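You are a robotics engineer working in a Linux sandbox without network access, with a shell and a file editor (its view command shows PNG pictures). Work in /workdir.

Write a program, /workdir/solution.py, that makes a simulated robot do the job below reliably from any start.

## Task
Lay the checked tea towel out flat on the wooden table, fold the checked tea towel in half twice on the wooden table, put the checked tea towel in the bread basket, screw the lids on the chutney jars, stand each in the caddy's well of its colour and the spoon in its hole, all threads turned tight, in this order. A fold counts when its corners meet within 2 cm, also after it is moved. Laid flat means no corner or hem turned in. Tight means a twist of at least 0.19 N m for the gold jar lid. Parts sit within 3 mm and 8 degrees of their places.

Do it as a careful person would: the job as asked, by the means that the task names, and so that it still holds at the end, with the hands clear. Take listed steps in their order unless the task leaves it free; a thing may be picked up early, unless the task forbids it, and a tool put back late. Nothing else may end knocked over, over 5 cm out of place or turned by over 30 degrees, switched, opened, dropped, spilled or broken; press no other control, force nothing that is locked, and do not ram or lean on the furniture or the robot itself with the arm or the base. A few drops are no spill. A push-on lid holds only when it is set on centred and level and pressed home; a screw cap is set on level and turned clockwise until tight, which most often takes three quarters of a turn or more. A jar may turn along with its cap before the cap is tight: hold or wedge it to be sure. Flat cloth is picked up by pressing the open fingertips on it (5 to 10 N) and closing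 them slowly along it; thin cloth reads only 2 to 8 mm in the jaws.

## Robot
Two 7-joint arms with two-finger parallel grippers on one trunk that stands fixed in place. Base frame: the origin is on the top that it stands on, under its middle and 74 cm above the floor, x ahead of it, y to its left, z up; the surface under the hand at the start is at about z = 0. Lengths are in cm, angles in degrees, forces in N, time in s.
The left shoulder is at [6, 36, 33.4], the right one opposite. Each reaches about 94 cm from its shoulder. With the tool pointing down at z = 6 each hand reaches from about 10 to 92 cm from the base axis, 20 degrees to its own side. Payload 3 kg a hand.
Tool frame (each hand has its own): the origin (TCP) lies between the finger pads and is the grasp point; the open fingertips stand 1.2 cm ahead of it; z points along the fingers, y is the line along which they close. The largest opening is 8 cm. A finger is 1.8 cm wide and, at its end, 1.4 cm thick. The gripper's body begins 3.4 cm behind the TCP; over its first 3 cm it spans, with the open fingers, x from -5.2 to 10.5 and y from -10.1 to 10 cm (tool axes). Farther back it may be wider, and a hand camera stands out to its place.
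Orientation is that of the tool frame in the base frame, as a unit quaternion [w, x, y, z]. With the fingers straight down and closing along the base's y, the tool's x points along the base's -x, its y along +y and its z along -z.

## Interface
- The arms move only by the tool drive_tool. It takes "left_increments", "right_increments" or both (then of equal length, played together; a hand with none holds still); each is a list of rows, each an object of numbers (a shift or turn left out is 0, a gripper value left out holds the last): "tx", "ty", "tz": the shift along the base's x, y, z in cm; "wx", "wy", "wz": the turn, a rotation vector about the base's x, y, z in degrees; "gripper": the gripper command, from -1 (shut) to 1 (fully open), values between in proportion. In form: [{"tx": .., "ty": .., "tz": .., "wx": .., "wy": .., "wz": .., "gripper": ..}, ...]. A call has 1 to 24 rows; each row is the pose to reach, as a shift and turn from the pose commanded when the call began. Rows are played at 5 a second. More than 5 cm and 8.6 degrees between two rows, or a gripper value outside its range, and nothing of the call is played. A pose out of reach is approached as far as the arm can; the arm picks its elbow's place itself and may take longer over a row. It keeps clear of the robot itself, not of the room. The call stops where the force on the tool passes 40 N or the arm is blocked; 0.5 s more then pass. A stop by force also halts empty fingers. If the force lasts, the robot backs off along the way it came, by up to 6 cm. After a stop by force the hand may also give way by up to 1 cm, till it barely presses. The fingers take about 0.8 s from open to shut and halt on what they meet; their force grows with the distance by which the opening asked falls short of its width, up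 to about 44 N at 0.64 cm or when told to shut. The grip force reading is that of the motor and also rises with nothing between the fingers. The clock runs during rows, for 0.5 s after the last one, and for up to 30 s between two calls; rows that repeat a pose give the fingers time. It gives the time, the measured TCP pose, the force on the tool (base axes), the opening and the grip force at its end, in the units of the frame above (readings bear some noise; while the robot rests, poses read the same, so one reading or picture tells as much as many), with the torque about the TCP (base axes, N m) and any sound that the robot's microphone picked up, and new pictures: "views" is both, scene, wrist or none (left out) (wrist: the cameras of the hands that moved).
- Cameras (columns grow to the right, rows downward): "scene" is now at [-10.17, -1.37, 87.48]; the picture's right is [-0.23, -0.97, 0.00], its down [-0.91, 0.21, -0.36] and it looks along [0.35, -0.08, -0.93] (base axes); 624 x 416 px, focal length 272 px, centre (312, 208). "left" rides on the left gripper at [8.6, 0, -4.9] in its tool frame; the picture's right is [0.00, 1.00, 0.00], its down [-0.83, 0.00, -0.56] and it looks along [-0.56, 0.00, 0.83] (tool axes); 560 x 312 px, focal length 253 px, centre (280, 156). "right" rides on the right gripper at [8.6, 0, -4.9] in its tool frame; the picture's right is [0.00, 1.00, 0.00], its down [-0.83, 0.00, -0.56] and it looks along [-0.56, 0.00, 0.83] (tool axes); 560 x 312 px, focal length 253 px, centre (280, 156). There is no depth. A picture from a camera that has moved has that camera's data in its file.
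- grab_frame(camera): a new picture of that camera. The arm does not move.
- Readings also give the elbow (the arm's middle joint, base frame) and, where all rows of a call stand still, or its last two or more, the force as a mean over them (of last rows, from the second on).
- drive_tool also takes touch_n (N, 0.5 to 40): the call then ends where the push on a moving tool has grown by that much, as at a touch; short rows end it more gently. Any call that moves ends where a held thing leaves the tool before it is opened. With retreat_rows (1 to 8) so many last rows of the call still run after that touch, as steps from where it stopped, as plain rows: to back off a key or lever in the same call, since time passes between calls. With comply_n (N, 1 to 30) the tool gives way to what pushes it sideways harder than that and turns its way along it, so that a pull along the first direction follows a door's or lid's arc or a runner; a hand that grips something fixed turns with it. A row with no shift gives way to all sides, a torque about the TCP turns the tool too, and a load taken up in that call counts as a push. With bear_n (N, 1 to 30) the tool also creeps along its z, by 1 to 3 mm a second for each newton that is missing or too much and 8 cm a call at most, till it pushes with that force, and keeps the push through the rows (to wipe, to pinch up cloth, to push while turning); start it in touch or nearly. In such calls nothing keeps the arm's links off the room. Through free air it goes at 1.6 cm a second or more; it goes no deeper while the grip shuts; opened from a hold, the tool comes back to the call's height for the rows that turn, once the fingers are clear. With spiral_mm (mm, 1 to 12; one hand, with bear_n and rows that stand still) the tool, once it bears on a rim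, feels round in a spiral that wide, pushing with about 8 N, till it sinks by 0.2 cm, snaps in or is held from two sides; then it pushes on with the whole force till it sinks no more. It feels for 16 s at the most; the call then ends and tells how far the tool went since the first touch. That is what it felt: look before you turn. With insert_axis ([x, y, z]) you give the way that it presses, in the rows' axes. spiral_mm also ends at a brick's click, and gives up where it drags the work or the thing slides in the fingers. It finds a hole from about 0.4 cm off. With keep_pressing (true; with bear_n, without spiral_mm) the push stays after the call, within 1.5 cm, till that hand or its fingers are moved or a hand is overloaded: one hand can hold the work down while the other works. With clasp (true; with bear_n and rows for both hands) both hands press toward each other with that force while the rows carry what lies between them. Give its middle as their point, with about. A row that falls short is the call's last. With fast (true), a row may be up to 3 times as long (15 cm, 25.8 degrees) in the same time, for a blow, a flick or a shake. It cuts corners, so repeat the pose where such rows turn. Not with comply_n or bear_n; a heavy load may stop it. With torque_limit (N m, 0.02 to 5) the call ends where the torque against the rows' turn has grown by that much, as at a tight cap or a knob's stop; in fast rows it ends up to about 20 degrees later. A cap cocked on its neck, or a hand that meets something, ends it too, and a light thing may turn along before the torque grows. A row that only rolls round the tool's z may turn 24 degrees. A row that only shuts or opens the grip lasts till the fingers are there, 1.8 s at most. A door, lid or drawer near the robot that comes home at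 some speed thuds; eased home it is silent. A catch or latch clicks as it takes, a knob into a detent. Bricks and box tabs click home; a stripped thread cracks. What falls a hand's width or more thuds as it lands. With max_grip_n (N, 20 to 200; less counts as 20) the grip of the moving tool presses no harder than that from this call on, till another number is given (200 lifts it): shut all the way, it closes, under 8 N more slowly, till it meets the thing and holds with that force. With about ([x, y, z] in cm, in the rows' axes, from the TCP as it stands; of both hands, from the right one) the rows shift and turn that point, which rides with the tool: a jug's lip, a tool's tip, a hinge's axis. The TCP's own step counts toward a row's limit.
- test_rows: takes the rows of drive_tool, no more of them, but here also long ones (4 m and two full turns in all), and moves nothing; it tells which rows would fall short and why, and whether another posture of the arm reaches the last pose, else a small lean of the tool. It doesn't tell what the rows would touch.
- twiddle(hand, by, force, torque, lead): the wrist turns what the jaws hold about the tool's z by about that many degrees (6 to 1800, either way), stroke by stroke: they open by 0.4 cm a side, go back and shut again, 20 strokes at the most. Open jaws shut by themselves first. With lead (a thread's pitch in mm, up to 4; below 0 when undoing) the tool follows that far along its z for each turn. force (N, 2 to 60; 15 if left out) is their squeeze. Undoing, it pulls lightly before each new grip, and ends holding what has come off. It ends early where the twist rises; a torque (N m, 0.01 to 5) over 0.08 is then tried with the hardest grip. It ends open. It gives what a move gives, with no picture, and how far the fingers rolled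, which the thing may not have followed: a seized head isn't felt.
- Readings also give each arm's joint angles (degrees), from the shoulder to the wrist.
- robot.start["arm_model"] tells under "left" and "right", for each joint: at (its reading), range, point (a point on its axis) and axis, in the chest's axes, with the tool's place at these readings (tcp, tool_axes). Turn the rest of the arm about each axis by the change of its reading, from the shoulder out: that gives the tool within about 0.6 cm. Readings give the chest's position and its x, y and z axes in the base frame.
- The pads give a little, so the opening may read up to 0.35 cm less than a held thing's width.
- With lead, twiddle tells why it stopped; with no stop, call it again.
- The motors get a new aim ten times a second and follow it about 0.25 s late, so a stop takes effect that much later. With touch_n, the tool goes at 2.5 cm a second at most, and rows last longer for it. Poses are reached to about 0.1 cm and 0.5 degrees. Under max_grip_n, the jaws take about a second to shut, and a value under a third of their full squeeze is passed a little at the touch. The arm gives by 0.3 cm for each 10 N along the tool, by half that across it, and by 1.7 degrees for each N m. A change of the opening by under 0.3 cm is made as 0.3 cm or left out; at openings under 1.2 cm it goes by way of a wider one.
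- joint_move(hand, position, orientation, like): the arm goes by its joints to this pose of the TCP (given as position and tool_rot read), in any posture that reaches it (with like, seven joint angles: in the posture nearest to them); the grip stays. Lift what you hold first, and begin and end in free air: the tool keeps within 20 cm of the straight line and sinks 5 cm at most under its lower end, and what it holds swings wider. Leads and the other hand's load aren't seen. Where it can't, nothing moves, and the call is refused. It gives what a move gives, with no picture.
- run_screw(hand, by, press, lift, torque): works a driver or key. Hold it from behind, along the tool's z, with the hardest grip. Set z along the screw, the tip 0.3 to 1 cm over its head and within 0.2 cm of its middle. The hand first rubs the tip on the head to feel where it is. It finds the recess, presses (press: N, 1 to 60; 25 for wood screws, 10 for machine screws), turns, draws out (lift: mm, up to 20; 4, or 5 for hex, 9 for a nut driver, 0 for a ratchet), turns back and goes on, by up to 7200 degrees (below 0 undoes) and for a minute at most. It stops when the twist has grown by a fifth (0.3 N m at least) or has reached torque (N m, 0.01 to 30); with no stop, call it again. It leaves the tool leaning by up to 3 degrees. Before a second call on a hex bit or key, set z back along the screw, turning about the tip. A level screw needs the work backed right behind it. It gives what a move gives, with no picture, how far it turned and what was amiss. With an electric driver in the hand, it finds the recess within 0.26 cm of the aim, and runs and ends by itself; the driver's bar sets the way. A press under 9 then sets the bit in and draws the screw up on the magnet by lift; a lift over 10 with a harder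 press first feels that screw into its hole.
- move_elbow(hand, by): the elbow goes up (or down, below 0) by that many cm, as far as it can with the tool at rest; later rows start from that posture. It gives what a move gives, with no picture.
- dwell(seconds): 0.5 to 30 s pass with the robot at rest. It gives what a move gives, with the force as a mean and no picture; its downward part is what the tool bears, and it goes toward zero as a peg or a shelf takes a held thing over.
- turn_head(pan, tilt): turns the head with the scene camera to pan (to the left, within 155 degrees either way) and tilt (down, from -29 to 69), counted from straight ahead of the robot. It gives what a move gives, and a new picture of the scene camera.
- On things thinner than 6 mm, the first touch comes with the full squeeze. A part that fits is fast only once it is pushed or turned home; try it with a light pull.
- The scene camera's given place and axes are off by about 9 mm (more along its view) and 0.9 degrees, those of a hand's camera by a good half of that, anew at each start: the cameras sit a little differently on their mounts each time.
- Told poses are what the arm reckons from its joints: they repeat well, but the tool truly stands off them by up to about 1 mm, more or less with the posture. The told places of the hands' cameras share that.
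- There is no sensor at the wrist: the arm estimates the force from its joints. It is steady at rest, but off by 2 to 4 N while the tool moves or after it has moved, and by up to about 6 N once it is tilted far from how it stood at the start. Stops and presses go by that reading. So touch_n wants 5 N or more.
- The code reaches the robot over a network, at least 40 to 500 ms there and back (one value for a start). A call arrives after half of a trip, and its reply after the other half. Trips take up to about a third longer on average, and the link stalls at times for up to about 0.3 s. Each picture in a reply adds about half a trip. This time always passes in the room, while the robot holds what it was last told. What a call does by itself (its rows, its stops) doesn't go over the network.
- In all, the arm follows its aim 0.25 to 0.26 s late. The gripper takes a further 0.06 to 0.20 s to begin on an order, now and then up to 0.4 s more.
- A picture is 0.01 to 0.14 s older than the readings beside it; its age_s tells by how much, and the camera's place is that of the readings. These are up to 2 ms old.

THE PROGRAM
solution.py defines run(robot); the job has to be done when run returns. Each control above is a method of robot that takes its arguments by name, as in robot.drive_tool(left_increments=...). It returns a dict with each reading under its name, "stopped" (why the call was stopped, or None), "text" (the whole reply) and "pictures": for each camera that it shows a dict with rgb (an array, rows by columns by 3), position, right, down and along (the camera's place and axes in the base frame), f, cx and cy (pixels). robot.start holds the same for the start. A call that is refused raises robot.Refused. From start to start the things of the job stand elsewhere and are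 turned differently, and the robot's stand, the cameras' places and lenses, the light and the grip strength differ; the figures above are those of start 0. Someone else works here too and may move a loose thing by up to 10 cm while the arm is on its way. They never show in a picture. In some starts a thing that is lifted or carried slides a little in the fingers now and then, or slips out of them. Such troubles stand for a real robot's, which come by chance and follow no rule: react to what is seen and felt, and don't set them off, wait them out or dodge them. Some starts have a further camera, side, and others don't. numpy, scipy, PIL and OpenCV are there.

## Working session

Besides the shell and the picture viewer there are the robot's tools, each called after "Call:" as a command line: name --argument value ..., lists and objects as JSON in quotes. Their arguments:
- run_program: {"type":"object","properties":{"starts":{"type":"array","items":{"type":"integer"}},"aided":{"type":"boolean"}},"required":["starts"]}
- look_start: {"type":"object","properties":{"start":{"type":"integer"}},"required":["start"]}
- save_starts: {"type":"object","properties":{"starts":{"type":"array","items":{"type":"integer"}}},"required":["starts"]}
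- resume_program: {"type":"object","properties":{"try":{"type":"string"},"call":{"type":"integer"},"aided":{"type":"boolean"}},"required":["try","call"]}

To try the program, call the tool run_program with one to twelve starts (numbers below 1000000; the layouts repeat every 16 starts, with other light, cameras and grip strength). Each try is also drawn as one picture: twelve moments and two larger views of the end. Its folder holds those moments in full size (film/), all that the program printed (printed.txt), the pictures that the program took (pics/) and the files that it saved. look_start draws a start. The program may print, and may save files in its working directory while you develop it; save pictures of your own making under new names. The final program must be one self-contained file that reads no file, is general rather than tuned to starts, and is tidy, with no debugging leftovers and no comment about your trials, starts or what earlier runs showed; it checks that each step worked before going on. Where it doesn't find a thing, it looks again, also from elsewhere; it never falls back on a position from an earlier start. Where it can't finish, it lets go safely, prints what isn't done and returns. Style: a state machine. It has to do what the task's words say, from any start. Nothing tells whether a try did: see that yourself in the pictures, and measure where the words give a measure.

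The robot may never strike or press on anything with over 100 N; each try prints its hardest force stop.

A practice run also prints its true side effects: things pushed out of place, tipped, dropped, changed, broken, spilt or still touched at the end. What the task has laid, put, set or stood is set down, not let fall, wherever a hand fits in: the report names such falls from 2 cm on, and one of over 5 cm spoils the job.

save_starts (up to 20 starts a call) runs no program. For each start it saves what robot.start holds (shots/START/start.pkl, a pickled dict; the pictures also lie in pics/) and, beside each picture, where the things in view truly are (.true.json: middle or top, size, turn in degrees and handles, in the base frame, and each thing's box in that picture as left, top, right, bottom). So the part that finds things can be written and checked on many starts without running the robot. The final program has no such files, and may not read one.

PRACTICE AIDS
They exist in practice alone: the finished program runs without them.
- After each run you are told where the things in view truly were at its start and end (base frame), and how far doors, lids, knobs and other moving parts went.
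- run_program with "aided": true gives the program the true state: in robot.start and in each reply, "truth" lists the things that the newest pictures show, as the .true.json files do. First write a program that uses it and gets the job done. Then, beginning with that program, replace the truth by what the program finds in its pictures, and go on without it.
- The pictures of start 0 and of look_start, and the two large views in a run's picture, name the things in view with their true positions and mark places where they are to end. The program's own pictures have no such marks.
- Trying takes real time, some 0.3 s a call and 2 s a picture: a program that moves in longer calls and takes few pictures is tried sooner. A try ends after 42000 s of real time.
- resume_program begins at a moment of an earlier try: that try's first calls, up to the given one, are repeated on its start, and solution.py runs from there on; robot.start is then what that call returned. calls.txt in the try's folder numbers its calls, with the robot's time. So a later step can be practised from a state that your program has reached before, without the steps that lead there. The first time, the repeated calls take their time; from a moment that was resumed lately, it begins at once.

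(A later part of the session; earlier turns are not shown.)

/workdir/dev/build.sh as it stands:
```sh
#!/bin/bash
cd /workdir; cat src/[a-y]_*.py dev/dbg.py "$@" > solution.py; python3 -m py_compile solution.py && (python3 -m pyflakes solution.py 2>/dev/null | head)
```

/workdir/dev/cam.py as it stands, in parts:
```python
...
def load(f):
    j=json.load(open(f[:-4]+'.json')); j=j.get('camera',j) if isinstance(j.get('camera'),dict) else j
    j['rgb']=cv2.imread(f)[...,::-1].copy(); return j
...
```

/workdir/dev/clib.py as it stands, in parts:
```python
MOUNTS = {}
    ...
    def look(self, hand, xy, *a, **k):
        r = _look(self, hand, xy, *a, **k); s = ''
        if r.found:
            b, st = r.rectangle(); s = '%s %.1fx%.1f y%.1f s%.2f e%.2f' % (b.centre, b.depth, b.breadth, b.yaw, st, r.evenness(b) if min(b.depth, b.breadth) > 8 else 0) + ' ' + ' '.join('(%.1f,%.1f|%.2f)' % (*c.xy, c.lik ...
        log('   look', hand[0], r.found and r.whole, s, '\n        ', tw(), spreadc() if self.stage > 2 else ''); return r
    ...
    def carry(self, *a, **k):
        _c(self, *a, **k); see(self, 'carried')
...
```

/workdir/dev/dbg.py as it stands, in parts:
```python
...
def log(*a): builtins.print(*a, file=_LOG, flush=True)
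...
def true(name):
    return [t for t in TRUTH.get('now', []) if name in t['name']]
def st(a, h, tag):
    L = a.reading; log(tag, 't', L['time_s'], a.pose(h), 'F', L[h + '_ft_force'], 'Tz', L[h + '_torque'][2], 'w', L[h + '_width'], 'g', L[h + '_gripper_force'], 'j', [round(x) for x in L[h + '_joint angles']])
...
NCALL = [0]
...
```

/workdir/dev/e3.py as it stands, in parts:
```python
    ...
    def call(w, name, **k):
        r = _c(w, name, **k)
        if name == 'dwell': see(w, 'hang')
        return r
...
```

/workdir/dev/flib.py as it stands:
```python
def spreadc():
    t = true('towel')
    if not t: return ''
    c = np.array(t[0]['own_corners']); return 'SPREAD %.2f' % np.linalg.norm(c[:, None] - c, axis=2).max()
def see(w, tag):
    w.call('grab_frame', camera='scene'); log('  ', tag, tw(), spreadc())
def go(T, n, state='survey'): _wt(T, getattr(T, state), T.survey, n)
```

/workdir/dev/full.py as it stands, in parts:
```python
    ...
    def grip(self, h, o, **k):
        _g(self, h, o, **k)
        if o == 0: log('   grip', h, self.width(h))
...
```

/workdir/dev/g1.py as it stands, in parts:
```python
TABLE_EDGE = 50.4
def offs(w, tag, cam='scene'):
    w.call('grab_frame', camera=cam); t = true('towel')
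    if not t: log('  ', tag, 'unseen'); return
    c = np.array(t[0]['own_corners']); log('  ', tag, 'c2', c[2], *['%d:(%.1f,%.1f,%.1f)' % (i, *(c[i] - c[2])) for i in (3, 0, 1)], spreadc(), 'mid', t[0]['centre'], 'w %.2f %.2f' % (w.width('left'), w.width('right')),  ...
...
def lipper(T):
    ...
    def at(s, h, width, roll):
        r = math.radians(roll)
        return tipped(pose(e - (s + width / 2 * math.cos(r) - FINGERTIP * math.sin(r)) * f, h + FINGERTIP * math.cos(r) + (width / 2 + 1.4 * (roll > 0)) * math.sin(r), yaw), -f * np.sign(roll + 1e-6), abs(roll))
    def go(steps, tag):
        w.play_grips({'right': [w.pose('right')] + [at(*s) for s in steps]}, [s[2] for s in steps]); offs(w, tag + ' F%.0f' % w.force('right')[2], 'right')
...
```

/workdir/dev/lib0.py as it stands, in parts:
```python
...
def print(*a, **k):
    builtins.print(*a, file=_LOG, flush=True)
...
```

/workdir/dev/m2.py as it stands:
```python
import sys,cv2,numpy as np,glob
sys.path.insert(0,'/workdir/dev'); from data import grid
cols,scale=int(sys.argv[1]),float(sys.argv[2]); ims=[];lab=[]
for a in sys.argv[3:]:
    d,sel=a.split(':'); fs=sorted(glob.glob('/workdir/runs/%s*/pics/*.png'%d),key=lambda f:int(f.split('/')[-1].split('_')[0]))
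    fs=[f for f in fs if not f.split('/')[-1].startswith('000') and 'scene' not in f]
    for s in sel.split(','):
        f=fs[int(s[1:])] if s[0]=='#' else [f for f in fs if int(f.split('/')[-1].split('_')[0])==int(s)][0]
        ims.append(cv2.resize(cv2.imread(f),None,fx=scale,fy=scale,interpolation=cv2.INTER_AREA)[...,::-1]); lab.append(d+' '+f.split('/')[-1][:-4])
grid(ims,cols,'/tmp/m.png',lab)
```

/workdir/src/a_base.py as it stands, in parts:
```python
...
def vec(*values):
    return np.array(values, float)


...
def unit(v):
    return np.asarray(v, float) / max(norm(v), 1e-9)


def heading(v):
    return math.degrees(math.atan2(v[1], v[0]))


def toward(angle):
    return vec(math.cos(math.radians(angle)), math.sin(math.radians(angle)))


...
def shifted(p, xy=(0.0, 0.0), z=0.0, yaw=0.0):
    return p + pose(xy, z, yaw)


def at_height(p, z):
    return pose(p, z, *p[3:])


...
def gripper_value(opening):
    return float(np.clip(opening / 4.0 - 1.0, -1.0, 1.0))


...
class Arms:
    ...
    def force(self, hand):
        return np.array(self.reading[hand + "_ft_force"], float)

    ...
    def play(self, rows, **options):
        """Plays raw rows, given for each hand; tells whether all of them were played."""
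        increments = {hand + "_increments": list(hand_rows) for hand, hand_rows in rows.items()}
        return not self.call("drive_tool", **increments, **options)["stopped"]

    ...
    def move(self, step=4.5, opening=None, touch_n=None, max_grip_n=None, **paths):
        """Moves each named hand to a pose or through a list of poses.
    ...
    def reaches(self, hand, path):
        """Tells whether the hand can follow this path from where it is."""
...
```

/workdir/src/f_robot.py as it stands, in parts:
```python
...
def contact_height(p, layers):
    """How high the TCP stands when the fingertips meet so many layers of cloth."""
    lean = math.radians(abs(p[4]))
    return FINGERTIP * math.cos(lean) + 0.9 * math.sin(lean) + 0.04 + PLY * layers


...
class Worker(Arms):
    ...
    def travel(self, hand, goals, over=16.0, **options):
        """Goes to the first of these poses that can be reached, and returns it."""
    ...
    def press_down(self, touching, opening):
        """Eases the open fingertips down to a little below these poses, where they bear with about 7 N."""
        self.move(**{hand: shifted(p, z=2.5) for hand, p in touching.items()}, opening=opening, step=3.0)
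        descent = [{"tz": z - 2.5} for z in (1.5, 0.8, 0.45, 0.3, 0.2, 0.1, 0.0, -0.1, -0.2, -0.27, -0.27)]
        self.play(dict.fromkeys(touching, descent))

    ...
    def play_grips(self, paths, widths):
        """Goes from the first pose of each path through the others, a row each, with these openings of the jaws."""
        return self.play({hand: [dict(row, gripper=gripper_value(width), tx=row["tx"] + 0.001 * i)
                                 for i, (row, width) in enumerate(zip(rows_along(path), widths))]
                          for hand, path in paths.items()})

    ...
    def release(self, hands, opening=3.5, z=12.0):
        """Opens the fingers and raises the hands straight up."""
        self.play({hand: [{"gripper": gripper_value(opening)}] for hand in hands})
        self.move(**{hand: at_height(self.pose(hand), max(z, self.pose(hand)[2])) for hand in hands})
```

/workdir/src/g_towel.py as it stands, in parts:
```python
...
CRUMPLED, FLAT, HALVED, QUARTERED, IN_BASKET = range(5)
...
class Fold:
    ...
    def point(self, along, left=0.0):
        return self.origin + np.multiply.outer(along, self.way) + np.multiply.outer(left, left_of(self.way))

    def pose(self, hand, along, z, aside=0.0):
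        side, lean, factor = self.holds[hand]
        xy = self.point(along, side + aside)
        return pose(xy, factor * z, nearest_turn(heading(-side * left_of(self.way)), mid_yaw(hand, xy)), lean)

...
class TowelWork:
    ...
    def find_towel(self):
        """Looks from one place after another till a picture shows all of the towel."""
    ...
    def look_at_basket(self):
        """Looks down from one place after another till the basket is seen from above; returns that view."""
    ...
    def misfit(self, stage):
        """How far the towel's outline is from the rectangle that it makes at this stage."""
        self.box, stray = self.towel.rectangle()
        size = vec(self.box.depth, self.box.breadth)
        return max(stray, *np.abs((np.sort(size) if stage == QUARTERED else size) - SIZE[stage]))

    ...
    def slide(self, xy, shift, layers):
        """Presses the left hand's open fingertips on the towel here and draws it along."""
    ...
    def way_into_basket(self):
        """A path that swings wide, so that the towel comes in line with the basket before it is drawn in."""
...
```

View /tmp/m.png

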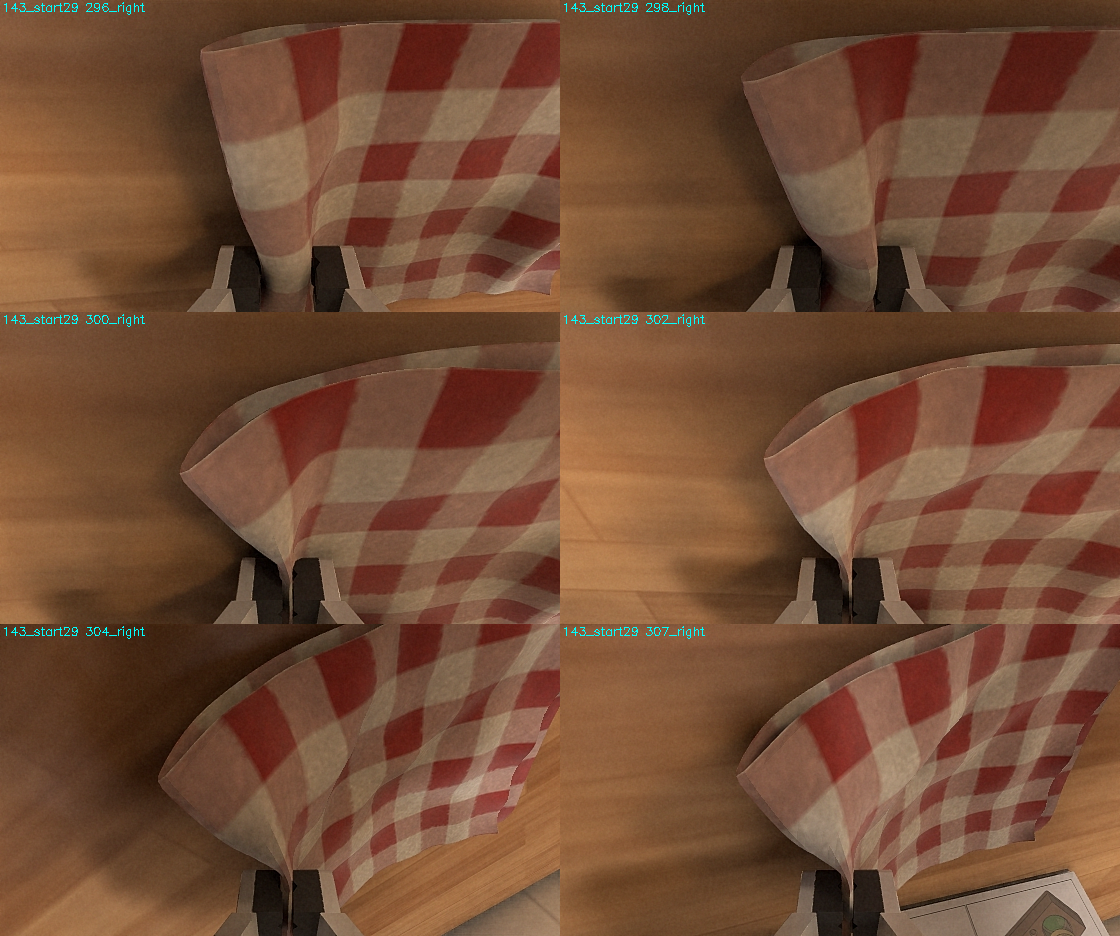

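```bash
cd /workdir; cat >> dev/g1.py <<'E'
def tobasket(T):
    w = T.worker
    p = w.pose('right'); w.carry(right=pose(p[:2] + (0, -1), 3.5, p[3]), step=1.5); offs(w, 'up', 'right')
    w.carry(right=[pose((44, 11), 5.5, -35, 0, 15), pose((40.5, 4), 6.5, -15, 0, 15), pose((39.5, -8), 6, 0, 0, 15), pose((40, -34), 6, 0, 0, 15)], step=2.5); offs(w, 'lane')
    w.carry(right=[pose((40.3, -40), 9, 0, 0, 15), pose((41, -54), 9.5, 5, 0, 15)], step=2.5)
    path = T.way_into_basket(); w.carry(right=path[:-1], step=2.0); w.move(right=path[-1], step=1.0, opening=0, touch_n=10); offs(w, 'in')
    w.release(["right"], 4.0, 20.0); offs(w, 'END', 'right')
def t3(T, o=2.3, i=4.2, d=0.0, roll=6, press=.1):
    T.look_at_basket(); w, at, go = lipper(T)
    w.travel('right', at(-1.5, 3, 8, 6), over=14, opening=8)
    go([(-1.5, h, 8, 6) for h in (1.5, .7, .3, .1, .03)] + [(s, .03, 6.5 - s, 6) for s in (-.9, -.3, .2, .6, .6)] + [(s, h, 6.5 - s, 6) for s, h in ((.95, .3), (1.3, .8), (1.65, 1.3))] + [(min(o, 2.0), 1.7, 3.8, 6), (o, 1.9, 2.8, 6), (o, 1.9, i - o, 6)], 'over')
    up = .3 - (i - o + 1.4) * math.sin(math.radians(roll)) if roll < 5 else 0
    go([(o + d * min(1, (1.9 - h) / 1.5), h + up, i - o, roll) for h in (1.3, .8, .4, .15, 0, -press)] + [(i + d - x, -press + max(up, .12 * (x < 1)), x, roll) for x in (1.3, .7, 0, 0, 0)], 'shut')
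    tobasket(T)
E
cat > dev/resume.txt <<'E'
135_start29 3 1 245 t3(T)
135_start29 3 1 245 t3(T,2.0,3.6,.9)
135_start29 3 1 245 t3(T,2.3,4.6,0,2,.3)
E
echo 0 > dev/variant.txt; dev/build.sh dev/clib.py dev/flib.py dev/g1.py src/z_main.py dev/full.py dev/r5.py
```

```text
(no output)
```

Call:
resume_program --try "135_start29" --call 245 --aided true

```text
start 29: the program ran to its end; ended at 444 s after 34 calls; force stops 0; side effects: none; picture: runs/144_start29/film.png
truly, at the start (base frame, cm): checked tea towel middle [22.6, -24.2, 1.8], its own corners [[19.6, -16.6, 0.1], [14.1, -22.2, 2.0], [29.0, -35.4, 0.3], [36.9, -20.6, 0.1]], 31% lying open; wooden table top [36.9, -26.2, 0.0], turned -90.0 degrees; bread basket top [20.9, -58.8, 0.5], turned -92.0 degrees; wooden caddy middle [21.2, 2.3, 1.2], turned -99.0 degrees; cilantro chutney jar middle [30.9, 23.8, 3.0], turned -78.0 degrees; tomato chutney jar middle [23.3, 22.2, 3.0], turned -78.0 degrees; chutney spoon middle [20.2, 18.2, 6.3], turned -78.0 degrees; gold jar lid middle [15.7, 20.6, 1.1], turned -78.0 degrees; gold jar lid middle [8.0, 18.9, 1.1], turned -78.0 degrees; leaflet middle [62.4, -24.8, 13.3], turned -96.0 degrees; bread basket middle [20.9, -58.8, 2.0], turned -92.0 degrees
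truly, at the end (base frame, cm): checked tea towel middle [20.9, -58.4, 1.3], its own corners [[31.3, -62.9, 1.2], [29.3, -63.7, 2.3], [31.5, -63.9, 0.6], [31.4, -63.5, 1.2]], 20% lying open; wooden table top [36.9, -26.2, 0.0], turned -90.0 degrees; bread basket top [20.9, -58.8, 0.5], turned -92.0 degrees; wooden caddy middle [21.2, 2.3, 1.2], turned -99.0 degrees; cilantro chutney jar middle [30.9, 23.8, 3.0], turned -78.0 degrees; tomato chutney jar middle [23.3, 22.2, 3.0], turned -78.0 degrees; chutney spoon middle [20.2, 18.2, 6.3], turned -78.0 degrees; gold jar lid middle [15.7, 20.6, 1.1], turned -78.0 degrees; gold jar lid middle [8.0, 18.9, 1.1], turned -78.0 degrees; bread basket middle [20.9, -58.8, 2.0], turned -92.0 degrees
```

Call:
resume_program --try "135_start29" --call 245 --aided true

```text
start 29: the program ran to its end; ended at 444 s after 34 calls; force stops 0; side effects: none; picture: runs/145_start29/film.png
truly, at the start (base frame, cm): checked tea towel middle [22.6, -24.2, 1.8], its own corners [[19.6, -16.6, 0.1], [14.1, -22.2, 2.0], [29.0, -35.4, 0.3], [36.9, -20.6, 0.1]], 31% lying open; wooden table top [36.9, -26.2, 0.0], turned -90.0 degrees; bread basket top [20.9, -58.8, 0.5], turned -92.0 degrees; wooden caddy middle [21.2, 2.3, 1.2], turned -99.0 degrees; cilantro chutney jar middle [30.9, 23.8, 3.0], turned -78.0 degrees; tomato chutney jar middle [23.3, 22.2, 3.0], turned -78.0 degrees; chutney spoon middle [20.2, 18.2, 6.3], turned -78.0 degrees; gold jar lid middle [15.7, 20.6, 1.1], turned -78.0 degrees; gold jar lid middle [8.0, 18.9, 1.1], turned -78.0 degrees; leaflet middle [62.4, -24.8, 13.3], turned -96.0 degrees; bread basket middle [20.9, -58.8, 2.0], turned -92.0 degrees
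truly, at the end (base frame, cm): checked tea towel middle [20.0, -58.6, 1.5], its own corners [[22.0, -64.1, 2.3], [20.8, -63.1, 2.0], [30.6, -64.1, 0.6], [30.5, -63.6, 1.9]], 19% lying open; wooden table top [36.9, -26.2, 0.0], turned -90.0 degrees; bread basket top [20.9, -58.8, 0.5], turned -92.0 degrees; wooden caddy middle [21.2, 2.3, 1.2], turned -99.0 degrees; cilantro chutney jar middle [30.9, 23.8, 3.0], turned -78.0 degrees; tomato chutney jar middle [23.3, 22.2, 3.0], turned -78.0 degrees; chutney spoon middle [20.2, 18.2, 6.3], turned -78.0 degrees; gold jar lid middle [15.7, 20.6, 1.1], turned -78.0 degrees; gold jar lid middle [8.0, 18.9, 1.1], turned -78.0 degrees; bread basket middle [20.9, -58.8, 2.0], turned -92.0 degrees
```

Call:
resume_program --try "135_start29" --call 245 --aided true

```text
start 29: the program ran to its end; ended at 444 s after 34 calls; force stops 0; side effects: none; picture: runs/146_start29/film.png
truly, at the start (base frame, cm): checked tea towel middle [22.6, -24.2, 1.8], its own corners [[19.6, -16.6, 0.1], [14.1, -22.2, 2.0], [29.0, -35.4, 0.3], [36.9, -20.6, 0.1]], 31% lying open; wooden table top [36.9, -26.2, 0.0], turned -90.0 degrees; bread basket top [20.9, -58.8, 0.5], turned -92.0 degrees; wooden caddy middle [21.2, 2.3, 1.2], turned -99.0 degrees; cilantro chutney jar middle [30.9, 23.8, 3.0], turned -78.0 degrees; tomato chutney jar middle [23.3, 22.2, 3.0], turned -78.0 degrees; chutney spoon middle [20.2, 18.2, 6.3], turned -78.0 degrees; gold jar lid middle [15.7, 20.6, 1.1], turned -78.0 degrees; gold jar lid middle [8.0, 18.9, 1.1], turned -78.0 degrees; leaflet middle [62.4, -24.8, 13.3], turned -96.0 degrees; bread basket middle [20.9, -58.8, 2.0], turned -92.0 degrees
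truly, at the end (base frame, cm): checked tea towel middle [21.0, -58.6, 1.3], its own corners [[31.5, -62.7, 1.2], [29.4, -63.0, 2.3], [31.6, -64.1, 0.6], [31.5, -63.5, 1.3]], 20% lying open; wooden table top [36.9, -26.2, 0.0], turned -90.0 degrees; bread basket top [20.9, -58.8, 0.5], turned -92.0 degrees; wooden caddy middle [21.2, 2.3, 1.2], turned -99.0 degrees; cilantro chutney jar middle [30.9, 23.8, 3.0], turned -78.0 degrees; tomato chutney jar middle [23.3, 22.2, 3.0], turned -78.0 degrees; chutney spoon middle [20.2, 18.2, 6.3], turned -78.0 degrees; gold jar lid middle [15.7, 20.6, 1.1], turned -78.0 degrees; gold jar lid middle [8.0, 18.9, 1.1], turned -78.0 degrees; bread basket middle [20.9, -58.8, 2.0], turned -92.0 degrees
```

```bash
cd /workdir && for r in 144 145 146; do echo $r; grep -E "^   (over|shut|up|lane|in|END)|SETB|STOP" runs/${r}_start29/log.txt | cut -c1-150; done; python3 dev/m2.py 3 0.7 144_start29:#-3,#-2,#-1 145_start29:#-3,#-2,#-1 146_start29:#-3,#-2,#-1
```

```text
144
   over F-2 c2 [59.  35.1  0.1] 3:(0.7,0.1,0.4) 0:(0.2,0.8,0.4) 1:(-0.8,-0.2,1.8) SPREAD 2.07 mid [52.4, 25.8, 0.6] w 0.00 1.95 call 263
   shut F5 c2 [59.2 35.7  0.1] 3:(0.7,0.1,0.5) 0:(0.2,0.8,0.5) 1:(-0.7,-0.3,1.8) SPREAD 1.95 mid [52.5, 26.7, 0.5] w 0.00 0.34 call 265
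   up c2 [59.1 35.2  0.1] 3:(0.6,0.0,0.6) 0:(0.1,0.7,0.6) 1:(-0.6,-1.0,1.8) SPREAD 2.20 mid [52.4, 25.8, 0.8] w 0.00 0.34 call 267
   lane c2 [ 46.2 -17.3   0.1] 3:(0.7,0.1,0.6) 0:(0.0,0.7,0.6) 1:(-0.4,-1.2,1.7) SPREAD 2.23 mid [39.9, -26.8, 1.5] w 0.00 0.34 call 270
   in c2 [ 31.5 -63.9   0.6] 3:(-0.1,0.4,0.6) 0:(-0.2,0.9,0.6) 1:(-2.2,0.2,1.7) SPREAD 2.79 mid [21.0, -58.4, 1.3] w 0.00 0.34 call 276
   END c2 [ 31.5 -63.9   0.6] 3:(-0.1,0.4,0.6) 0:(-0.2,1.0,0.6) 1:(-2.2,0.2,1.7) SPREAD 2.79 mid [20.9, -58.4, 1.3] w 0.00 4.03 call 279
145
   over F0 c2 [59.  35.1  0.1] 3:(0.7,0.1,0.5) 0:(0.2,0.7,0.5) 1:(-0.7,-0.5,1.8) SPREAD 2.00 mid [52.4, 25.8, 0.6] w 0.00 1.47 call 263
   shut F5 c2 [59.  36.3  0.1] 3:(0.6,0.1,0.5) 0:(0.1,0.7,0.5) 1:(-0.8,-0.4,1.8) SPREAD 2.01 mid [52.3, 27.0, 0.4] w 0.00 1.03 call 265
   up c2 [58.7 35.3  0.1] 3:(0.7,0.1,0.5) 0:(0.1,0.8,0.6) 1:(-0.5,-1.2,1.7) SPREAD 2.36 mid [52.2, 25.8, 0.7] w 0.00 0.38 call 267
   lane c2 [ 46.  -17.9   0.1] 3:(0.6,0.1,0.5) 0:(0.0,0.7,0.6) 1:(-0.5,-1.2,1.7) SPREAD 2.25 mid [39.7, -27.3, 1.5] w 0.00 0.36 call 270
   in c2 [ 30.6 -64.1   0.6] 3:(-0.1,0.5,1.3) 0:(-8.6,0.0,1.7) 1:(-9.8,1.0,1.4) SPREAD 9.95 mid [20.1, -58.6, 1.5] w 0.00 0.38 call 276
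   END c2 [ 30.6 -64.1   0.6] 3:(-0.1,0.5,1.3) 0:(-8.6,0.0,1.7) 1:(-9.8,1.0,1.4) SPREAD 9.95 mid [20.0, -58.6, 1.5] w 0.00 3.97 call 279
146
   over F-2 c2 [59.  35.1  0.1] 3:(0.7,0.1,0.4) 0:(0.2,0.8,0.4) 1:(-0.8,-0.2,1.8) SPREAD 2.07 mid [52.4, 25.8, 0.6] w 0.00 2.33 call 263
   shut F8 c2 [59.  35.9  0.1] 3:(0.6,0.1,0.5) 0:(0.1,0.7,0.4) 1:(-0.8,-0.3,1.8) SPREAD 1.99 mid [52.4, 26.7, 0.4] w 0.00 0.69 call 265
   up c2 [59.1 35.9  0.1] 3:(0.6,0.1,0.5) 0:(0.0,0.7,0.6) 1:(-0.5,-1.0,1.7) SPREAD 2.09 mid [52.4, 26.4, 0.7] w 0.00 0.34 call 267
   lane c2 [ 46.1 -17.1   0.1] 3:(0.6,0.0,0.6) 0:(0.0,0.6,0.6) 1:(-0.4,-1.3,1.7) SPREAD 2.23 mid [39.8, -26.7, 1.5] w 0.00 0.34 call 270
   in c2 [ 31.6 -64.1   0.6] 3:(-0.1,0.5,0.8) 0:(-0.1,1.3,0.7) 1:(-2.2,1.1,1.7) SPREAD 2.99 mid [21.0, -58.6, 1.3] w 0.00 0.34 call 276
   END c2 [ 31.6 -64.1   0.6] 3:(-0.1,0.6,0.7) 0:(-0.1,1.4,0.6) 1:(-2.2,1.1,1.7) SPREAD 2.99 mid [21.0, -58.6, 1.3] w 0.00 4.03 call 279
```

View /tmp/m.png

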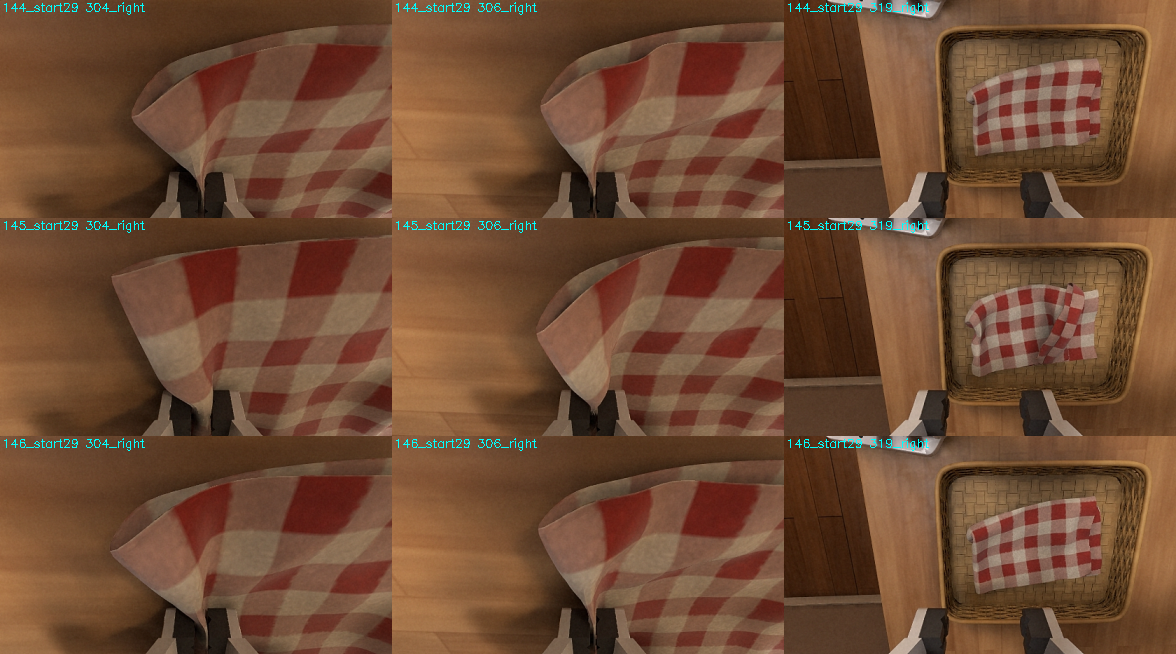

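```bash
cd /workdir; cat >> dev/g1.py <<'E'
def u1(T, depth=2.6):
    w = T.worker; T.find_towel(); T.misfit(QUARTERED); box = T.box; offs(w, 'start')
    c = box.point(box.depth / 2, box.breadth / 2); inward = box.yaw - 135; log('corner', c)
    g = pose(c + depth * toward(inward), 0, inward); g[2] = contact_height(g, 0)
    w.travel('left', at_height(g, 6), over=12, opening=8)
    w.press_down({'left': g}, 8); offs(w, 'down F%.0f' % w.force('left')[2], 'left')
    for ws in ((7.3, 6.6, 5.9, 5.2, 4.5), (3.8, 3.1, 2.4), (1.7, 1, .4, 0, 0)):
        w.play({'left': [{'gripper': gripper_value(x), 'tx': .001 * i} for i, x in enumerate(ws)]}); offs(w, 'w F%.0f' % w.force('left')[2], 'left')
    w.carry(left=shifted(g, -2 * toward(inward), 3), step=1.5); offs(w, 'up', 'left')
    w.carry(left=[pose((66, 33), 5, -180), pose((66, 20), 5, -200)], step=2); offs(w, 'drag', 'left')
E
cat > dev/resume.txt <<'E'
135_start29 3 1 245 u1(T)
E
echo 0 > dev/variant.txt; dev/build.sh dev/clib.py dev/flib.py dev/g1.py src/z_main.py dev/full.py dev/r5.py
cat > dev/o.sh <<'E'
#!/bin/bash
for r in "$@"; do for d in /workdir/runs/${r}_*; do echo ${d##*/}; grep -vE "^(MOUNTS|WOOD|POSTS|variant|\[)|^ +(look|open|basket)" $d/log.txt | cut -c1-170; done; done
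E
chmod +x dev/o.sh
```

```text
(no output)
```

Call:
resume_program --try "135_start29" --call 245 --aided true

```text
start 29: the program ran to its end; ended at 419 s after 19 calls; force stops 0; side effects: naan towel is still touched; picture: runs/147_start29/film.png
truly, at the start (base frame, cm): checked tea towel middle [22.6, -24.2, 1.8], its own corners [[19.6, -16.6, 0.1], [14.1, -22.2, 2.0], [29.0, -35.4, 0.3], [36.9, -20.6, 0.1]], 31% lying open; wooden table top [36.9, -26.2, 0.0], turned -90.0 degrees; bread basket top [20.9, -58.8, 0.5], turned -92.0 degrees; wooden caddy middle [21.2, 2.3, 1.2], turned -99.0 degrees; cilantro chutney jar middle [30.9, 23.8, 3.0], turned -78.0 degrees; tomato chutney jar middle [23.3, 22.2, 3.0], turned -78.0 degrees; chutney spoon middle [20.2, 18.2, 6.3], turned -78.0 degrees; gold jar lid middle [15.7, 20.6, 1.1], turned -78.0 degrees; gold jar lid middle [8.0, 18.9, 1.1], turned -78.0 degrees; leaflet middle [62.4, -24.8, 13.3], turned -96.0 degrees; bread basket middle [20.9, -58.8, 2.0], turned -92.0 degrees
truly, at the end (base frame, cm): checked tea towel middle [59.5, 24.3, 1.7], its own corners [[67.5, 19.6, 6.0], [65.8, 19.9, 6.5], [67.0, 19.5, 3.8], [67.1, 19.4, 4.7]], 18% lying open; wooden table top [36.9, -26.2, 0.0], turned -90.0 degrees; wooden caddy middle [21.2, 2.3, 1.2], turned -99.0 degrees; cilantro chutney jar middle [30.9, 23.8, 3.0], turned -78.0 degrees; tomato chutney jar middle [23.3, 22.2, 3.0], turned -78.0 degrees; chutney spoon middle [20.2, 18.2, 6.3], turned -78.0 degrees; gold jar lid middle [15.7, 20.6, 1.1], turned -78.0 degrees; gold jar lid middle [8.0, 18.9, 1.1], turned -78.0 degrees; leaflet middle [68.1, 21.0, -20.2], turned -90.0 degrees; bread basket middle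 [20.9, -58.8, 2.0], turned -92.0 degrees; leaflet middle [62.4, -24.8, 13.3], turned -96.0 degrees
```

```bash
cd /workdir && dev/o.sh 147; python3 dev/m2.py 3 0.7 147_start29:#-6,#-5,#-4,#-3,#-2,#-1
```

```text
147_start29
   start c2 [59.  35.1  0.1] 3:(0.7,0.1,0.4) 0:(0.2,0.7,0.4) 1:(-0.8,-0.2,1.8) SPREAD 2.07 mid [52.4, 25.7, 0.4] w 0.00 2.71 call 249
corner [59.46 36.01]
   press l F3.0 dz-0.04 r0.00
   down F3 c2 [59.  35.1  0.1] 3:(0.7,0.1,0.4) 0:(0.2,0.7,0.4) 1:(-0.8,-0.2,1.8) SPREAD 2.07 mid [52.4, 25.7, 0.4] w 7.98 2.71 call 254
   w F4 c2 [58.7 35.1  0.1] 3:(0.3,0.0,0.6) 0:(-0.4,0.9,1.3) 1:(-1.0,-0.5,2.2) SPREAD 2.47 mid [52.2, 25.8, 0.4] w 4.45 2.71 call 256
   w F2 c2 [58.8 34.7  0.1] 3:(-0.1,0.1,0.7) 0:(-1.0,1.1,1.6) 1:(-0.9,-1.4,2.2) SPREAD 2.76 mid [52.2, 25.9, 0.5] w 2.42 2.71 call 258
   w F3 c2 [58.6 34.9  0.1] 3:(0.1,0.1,0.6) 0:(0.1,0.5,2.0) 1:(-0.6,-0.8,2.5) SPREAD 2.69 mid [52.4, 26.2, 0.6] w 0.53 2.71 call 260
   up c2 [60.  36.3  3. ] 3:(0.0,0.1,0.6) 0:(0.0,0.5,2.0) 1:(-0.7,-0.8,2.5) SPREAD 2.72 mid [53.6, 27.9, 1.3] w 0.53 2.71 call 262
   drag c2 [67.  19.5  3.8] 3:(0.1,-0.1,0.9) 0:(0.5,0.1,2.2) 1:(-1.2,0.4,2.7) SPREAD 2.98 mid [59.5, 24.3, 1.7] w 0.48 2.71 call 264
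end call 264
```

View /tmp/m.png

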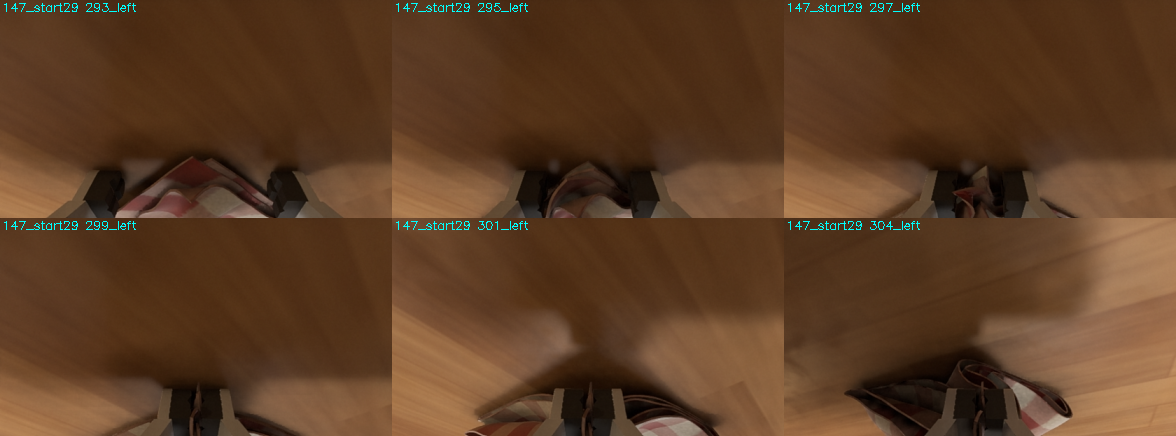

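```bash
cd /workdir; cat >> dev/g1.py <<'E'
def v1(T, yaw=-25, over=3.8, side=2.0):
    w = T.worker; T.find_towel(); T.misfit(QUARTERED); box = T.box; offs(w, 'start')
    c = box.point(box.depth / 2, box.breadth / 2); goal = vec(57, TABLE_EDGE + over)
    T.slide(box.point(0, box.breadth / 2 - 6), goal - c, 4); offs(w, 'slid', 'left')
    x = goal[0] - side; g = pose((x, TABLE_EDGE + 1.8), 0.9, yaw, 0, -60); back = toward(yaw + 90)
    w.move(left=[pose((x, 50), 20, yaw), shifted(g, 7 * back, 10), shifted(g, 5 * back, 0.5)], opening=6.5); offs(w, 'before', 'left')
    w.move(left=shifted(g, z=-0.3), step=1.0, touch_n=8); offs(w, 'in', 'left')
    w.play_grips({'left': [w.pose('left')] + [shifted(g, z=-0.3 * k) for k in (1, .8, .6, .4, .2, 0, 0, 0, 0)]}, [5.5, 4.5, 3.5, 2.6, 1.8, 1.1, .4, 0, 0]); offs(w, 'shut', 'left')
    w.carry(left=[pose((x, 52), 4, yaw, 0, -48), pose((x - 1, 50), 11, yaw, 0, -28), pose((x - 4, 45), 19, yaw, 0, -10), pose((x - 7, 39), 24, yaw)], step=2.0); offs(w, 'hang')
    w.carry(left=[pose((49, 32), 20, -10, 0, 10), pose((47, 22), 12, 0, 0, 20), pose((46, 12), 5, 0, 0, 10), pose((46, 9), 1.8, 0, 0, 0)], step=2.0); offs(w, 'laid', 'left')
    w.release(['left'], 3.0, 10); offs(w, 'free', 'left')
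    T.look('left', vec(47, 18), 32)
E
cat > dev/resume.txt <<'E'
135_start29 3 1 245 v1(T)
E
echo 0 > dev/variant.txt; dev/build.sh dev/clib.py dev/flib.py dev/g1.py src/z_main.py dev/full.py dev/r5.py
```

```text
(no output)
```

Call:
resume_program --try "135_start29" --call 245 --aided true

```text
start 29: the program ran to its end; ended at 433 s after 26 calls; force stops 0; side effects: none; picture: runs/148_start29/film.png
truly, at the start (base frame, cm): checked tea towel middle [22.6, -24.2, 1.8], its own corners [[19.6, -16.6, 0.1], [14.1, -22.2, 2.0], [29.0, -35.4, 0.3], [36.9, -20.6, 0.1]], 31% lying open; wooden table top [36.9, -26.2, 0.0], turned -90.0 degrees; bread basket top [20.9, -58.8, 0.5], turned -92.0 degrees; wooden caddy middle [21.2, 2.3, 1.2], turned -99.0 degrees; cilantro chutney jar middle [30.9, 23.8, 3.0], turned -78.0 degrees; tomato chutney jar middle [23.3, 22.2, 3.0], turned -78.0 degrees; chutney spoon middle [20.2, 18.2, 6.3], turned -78.0 degrees; gold jar lid middle [15.7, 20.6, 1.1], turned -78.0 degrees; gold jar lid middle [8.0, 18.9, 1.1], turned -78.0 degrees; leaflet middle [62.4, -24.8, 13.3], turned -96.0 degrees; bread basket middle [20.9, -58.8, 2.0], turned -92.0 degrees
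truly, at the end (base frame, cm): checked tea towel middle [46.2, 15.7, 0.5], its own corners [[47.0, 3.7, 1.0], [46.9, 3.3, 0.1], [47.5, 6.6, 2.4], [47.7, 4.5, 0.8]], 26% lying open; wooden table top [36.9, -26.2, 0.0], turned -90.0 degrees; wooden caddy middle [21.2, 2.3, 1.2], turned -99.0 degrees; cilantro chutney jar middle [30.9, 23.8, 3.0], turned -78.0 degrees; tomato chutney jar middle [23.3, 22.2, 3.0], turned -78.0 degrees; chutney spoon middle [20.2, 18.2, 6.3], turned -78.0 degrees; gold jar lid middle [15.7, 20.6, 1.1], turned -78.0 degrees; gold jar lid middle [8.0, 18.9, 1.1], turned -78.0 degrees; bread basket middle [20.9, -58.8, 2.0], turned -92.0 degrees; narrow dish middle [19.5, 21.4, 1.3], turned -78.0 degrees; leaflet middle [62.4, -24.8, 13.3], turned -96.0 degrees
```

```bash
cd /workdir && dev/o.sh 148; python3 dev/m2.py 3 0.7 148_start29:#-6,#-5,#-4,#-3,#-2,#-1
```

```text
148_start29
   start c2 [59.  35.1  0.1] 3:(0.7,0.1,0.4) 0:(0.2,0.7,0.4) 1:(-0.8,-0.2,1.8) SPREAD 2.07 mid [52.4, 25.7, 0.4] w 0.00 2.71 call 249
   slid c2 [56.6 52.  -1.5] 3:(0.6,1.2,1.3) 0:(0.1,1.8,1.0) 1:(-0.6,1.4,2.7) SPREAD 3.10 mid [49.9, 43.8, 0.4] w 7.98 2.71 call 255
   before c2 [56.6 52.  -1.5] 3:(0.6,1.2,1.3) 0:(0.1,1.8,1.0) 1:(-0.6,1.4,2.7) SPREAD 3.10 mid [49.9, 43.8, 0.4] w 6.49 2.71 call 257
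   in c2 [56.6 52.  -1.5] 3:(0.6,1.2,1.3) 0:(0.1,1.8,1.0) 1:(-0.6,1.4,2.7) SPREAD 3.10 mid [49.9, 43.8, 0.4] w 6.49 2.71 call 259
  STOP 419.0 stopped in row 6 (left hand): the held thing left the tool; the commanded pose is now the measured one
   shut c2 [55.6 51.2 -0.1] 3:(1.8,1.9,1.2) 0:(1.2,2.7,1.4) 1:(0.4,1.8,2.5) SPREAD 3.27 mid [50.0, 44.1, 0.4] w 1.13 2.71 call 261
   hang c2 [49.  38.8 23. ] 3:(0.7,-0.3,2.9) 0:(0.0,0.0,3.4) 1:(-1.1,-1.1,2.4) SPREAD 3.40 mid [47.5, 39.4, 14.0] w 0.44 2.71 call 263
   laid c2 [47.1  9.   1. ] 3:(0.8,0.1,2.9) 0:(0.0,-0.1,3.4) 1:(-0.5,-1.4,2.4) SPREAD 3.40 mid [46.2, 15.8, 0.6] w 0.44 2.71 call 265
   free c2 [47.5  6.7  2.4] 3:(0.2,-2.2,-1.6) 0:(-0.5,-3.0,-1.4) 1:(-0.6,-3.4,-2.3) SPREAD 4.15 mid [46.2, 15.7, 0.5] w 2.94 2.71 call 268
end call 271
```

View /tmp/m.png

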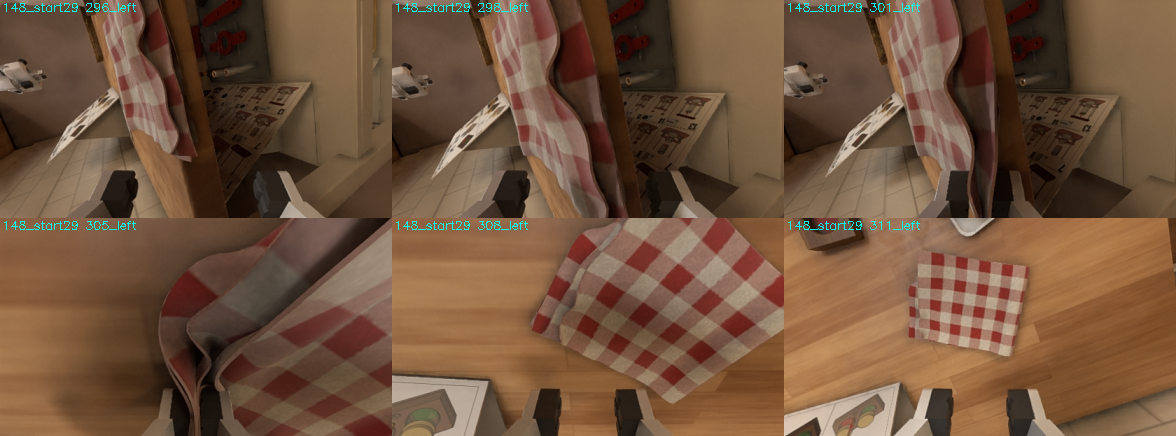

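```bash
cd /workdir; python3 - <<'E'
import json,glob
for s in range(16):
    f=glob.glob('shots/%d/**/*scene*.true.json'%s,recursive=True)[0]; T=json.load(open(f))
    T=T if isinstance(T,list) else T.get('things',T)
    if s==0:
        for t in T:
            if any(k in t['name'] for k in('leaflet','basket')): print({k:v for k,v in t.items() if k!='box'})
    print(s,[(t['name'][:6],t.get('centre',[0,0])[:2],t.get('yaw')) for t in T if ('leaflet' in t['name'] or 'basket' in t['name']) and 'centre' in t])
E
```

```text
{'name': 'bread basket', 'centre': [20.7, -56.4, 2.0], 'size': [23.0, 28.0, 4.0], 'yaw': -77.0, 'tilt': 0, 'foot_top_z': [0.0, 4.0]}
{'name': 'leaflet', 'centre': [64.6, -24.0, 13.3], 'size': [42.0, 19.3, 26.5], 'yaw': -90.0, 'tilt': 0, 'foot_top_z': [0.0, 26.5]}
0 [('bread ', [20.7, -56.4], -77.0), ('leafle', [64.6, -24.0], -90.0)]
1 [('leafle', [63.5, -19.4], -84.0), ('bread ', [16.4, -58.5], -92.0)]
2 [('leafle', [62.4, -21.5], -91.0), ('bread ', [21.6, -57.0], -86.0)]
3 [('leafle', [65.6, -25.3], -88.0), ('bread ', [21.6, -57.3], -91.0)]
4 [('leafle', [64.7, -18.5], -90.0), ('bread ', [20.5, -56.4], -84.0)]
5 [('leafle', [63.0, -19.5], -85.0), ('bread ', [17.9, -57.8], -83.0)]
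6 [('leafle', [63.0, -21.8], -87.0), ('bread ', [22.2, -57.5], -87.0)]
7 [('leafle', [64.2, -19.4], -94.0), ('bread ', [18.5, -58.3], -86.0)]
8 [('leafle', [65.6, -23.4], -94.0), ('bread ', [20.0, -59.3], -90.0)]
9 [('leafle', [63.1, -25.7], -81.0), ('bread ', [21.0, -57.7], -86.0)]
10 [('leafle', [66.2, -22.7], -88.0), ('bread ', [21.6, -58.2], -94.0)]
11 [('leafle', [65.8, -23.5], -91.0), ('bread ', [20.9, -57.5], -90.0)]
12 [('leafle', [65.8, -21.2], -92.0), ('bread ', [22.8, -56.3], -83.0)]
13 [('leafle', [62.4, -24.8], -96.0), ('bread ', [20.9, -58.8], -92.0)]
14 [('leafle', [65.0, -21.6], -87.0), ('bread ', [19.6, -56.9], -84.0)]
15 [('leafle', [63.1, -20.4], -88.0), ('bread ', [20.7, -57.3], -81.0)]
```

View /workdir/start0/pics/000_scene.png

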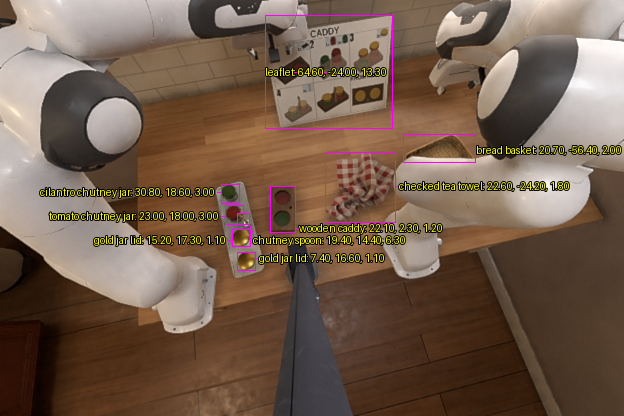

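```bash
cd /workdir && cat >> dev/g1.py <<'E'
def v2(T, over=2.8, a=4.2):
    w = T.worker; T.look_at_basket(); T.find_towel(); T.misfit(QUARTERED); box = T.box; offs(w, 'start')
    c = box.point(box.depth / 2, box.breadth / 2); goal = vec(56, TABLE_EDGE + over)
    T.slide(box.point(0, box.breadth / 2 - 5), goal - c, 4); offs(w, 'slid', 'left')
    x = goal[0] - a; g = pose((x, TABLE_EDGE + 1.5), 0.9, 0, 0, -60)
    w.move(left=[pose((x, 50), 20, 0), shifted(g, (0, 7), 10), shifted(g, (0, 5), 0.5)], opening=6.5)
    w.move(left=shifted(g, z=-0.3), step=1.0, touch_n=8); offs(w, 'in', 'left')
    w.play_grips({'left': [w.pose('left')] + [shifted(g, z=-0.3 * k) for k in (1, .8, .6, .4, .2, 0, 0, 0, 0)]}, [5.5, 4.5, 3.5, 2.6, 1.8, 1.1, .4, 0, 0]); w.grip('left', 0); offs(w, 'shut', 'left')
    H = pose((42, 12), 28, -90, 45)
    w.carry(left=[pose((x, 52), 4, 0, 5, -48), pose((x - 1, 50), 11, 0, 15, -28), pose((x - 3, 45), 19, 0, 28, -10), pose((x - 4, 40), 26, 0, 35), H], step=2.0); offs(w, 'hang')
    R = pose(H[:2] + (0, -2.55), H[2] + 1.55, 90, 45)
    w.travel('right', shifted(R, (0, -7), 7), over=30, opening=6); offs(w, 'near', 'right')
    w.move(right=R, step=1.5); offs(w, 'at', 'right'); log(w.pose('right'), w.pose('left'))
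    w.play_grips({'right': [R] * 9}, [5, 4, 3, 2, 1.2, .5, 0, 0]); w.grip('right', 0); offs(w, 'both', 'right')
    w.grip('left', 3); w.move(left=shifted(H, (0, 8), 8)); offs(w, 'given', 'left')
    log('CALL', NCALL[0]); v3(T)
def v3(T):
    w = T.worker; b = T.basket
    d = unit(b.point(-10.2, -8) - b.centre); S = b.centre - 13 * d; yaw = heading(d) + 270 - 10
    path = [pose(S + t * d, z, yaw, lean, -roll) for t, z, lean, roll in ((-2, 30, 40, 0), (-2, 27, 40, 0), (3, 22, 40, 10), (10, 15.5, 35, 20), (17, 9, 28, 20), (22, 4, 20, 10))]
    log(path[-1], w.reaches('right', [pose((38, -30), 30, 100, 40)] + path))
    w.carry(right=[pose((38, -30), 30, 100, 40), path[0]]); w.call('dwell', seconds=1.5)
    w.carry(right=path[1:-1], step=2); offs(w, 'low', 'right')
    w.move(right=path[-1], step=1, opening=0, touch_n=10); offs(w, 'down', 'right'); st(w, 'right', '')
    w.release(['right'], 4.0, 20.0); offs(w, 'END', 'right'); T.look_at_basket()
E
cat > dev/resume.txt <<'E'
135_start29 3 1 245 v2(T)
E
echo 0 > dev/variant.txt; dev/build.sh dev/clib.py dev/flib.py dev/g1.py src/z_main.py dev/full.py dev/r5.py
```

```text
(no output)
```

Call:
resume_program --try "135_start29" --call 245 --aided true

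```text
start 29: the program ran to its end; ended at 474 s after 49 calls; force stops 0; side effects: none; picture: runs/149_start29/film.png
truly, at the start (base frame, cm): checked tea towel middle [22.6, -24.2, 1.8], its own corners [[19.6, -16.6, 0.1], [14.1, -22.2, 2.0], [29.0, -35.4, 0.3], [36.9, -20.6, 0.1]], 31% lying open; wooden table top [36.9, -26.2, 0.0], turned -90.0 degrees; bread basket top [20.9, -58.8, 0.5], turned -92.0 degrees; wooden caddy middle [21.2, 2.3, 1.2], turned -99.0 degrees; cilantro chutney jar middle [30.9, 23.8, 3.0], turned -78.0 degrees; tomato chutney jar middle [23.3, 22.2, 3.0], turned -78.0 degrees; chutney spoon middle [20.2, 18.2, 6.3], turned -78.0 degrees; gold jar lid middle [15.7, 20.6, 1.1], turned -78.0 degrees; gold jar lid middle [8.0, 18.9, 1.1], turned -78.0 degrees; leaflet middle [62.4, -24.8, 13.3], turned -96.0 degrees; bread basket middle [20.9, -58.8, 2.0], turned -92.0 degrees
truly, at the end (base frame, cm): checked tea towel middle [20.7, -61.8, 1.4], its own corners [[10.3, -67.5, 1.5], [11.8, -66.7, 0.6], [12.9, -66.1, 3.4], [11.3, -68.1, 1.4]], 23% lying open; wooden table top [36.9, -26.2, 0.0], turned -90.0 degrees; bread basket top [20.9, -58.8, 0.5], turned -92.0 degrees; wooden caddy middle [21.2, 2.3, 1.2], turned -99.0 degrees; cilantro chutney jar middle [30.9, 23.8, 3.0], turned -78.0 degrees; tomato chutney jar middle [23.3, 22.2, 3.0], turned -78.0 degrees; chutney spoon middle [20.2, 18.2, 6.3], turned -78.0 degrees; gold jar lid middle [15.7, 20.6, 1.1], turned -78.0 degrees; gold jar lid middle [8.0, 18.9, 1.1], turned -78.0 degrees; bread basket middle [20.9, -58.8, 2.0], turned -92.0 degrees; narrow dish middle [19.5, 21.4, 1.3], turned -78.0 degrees
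```

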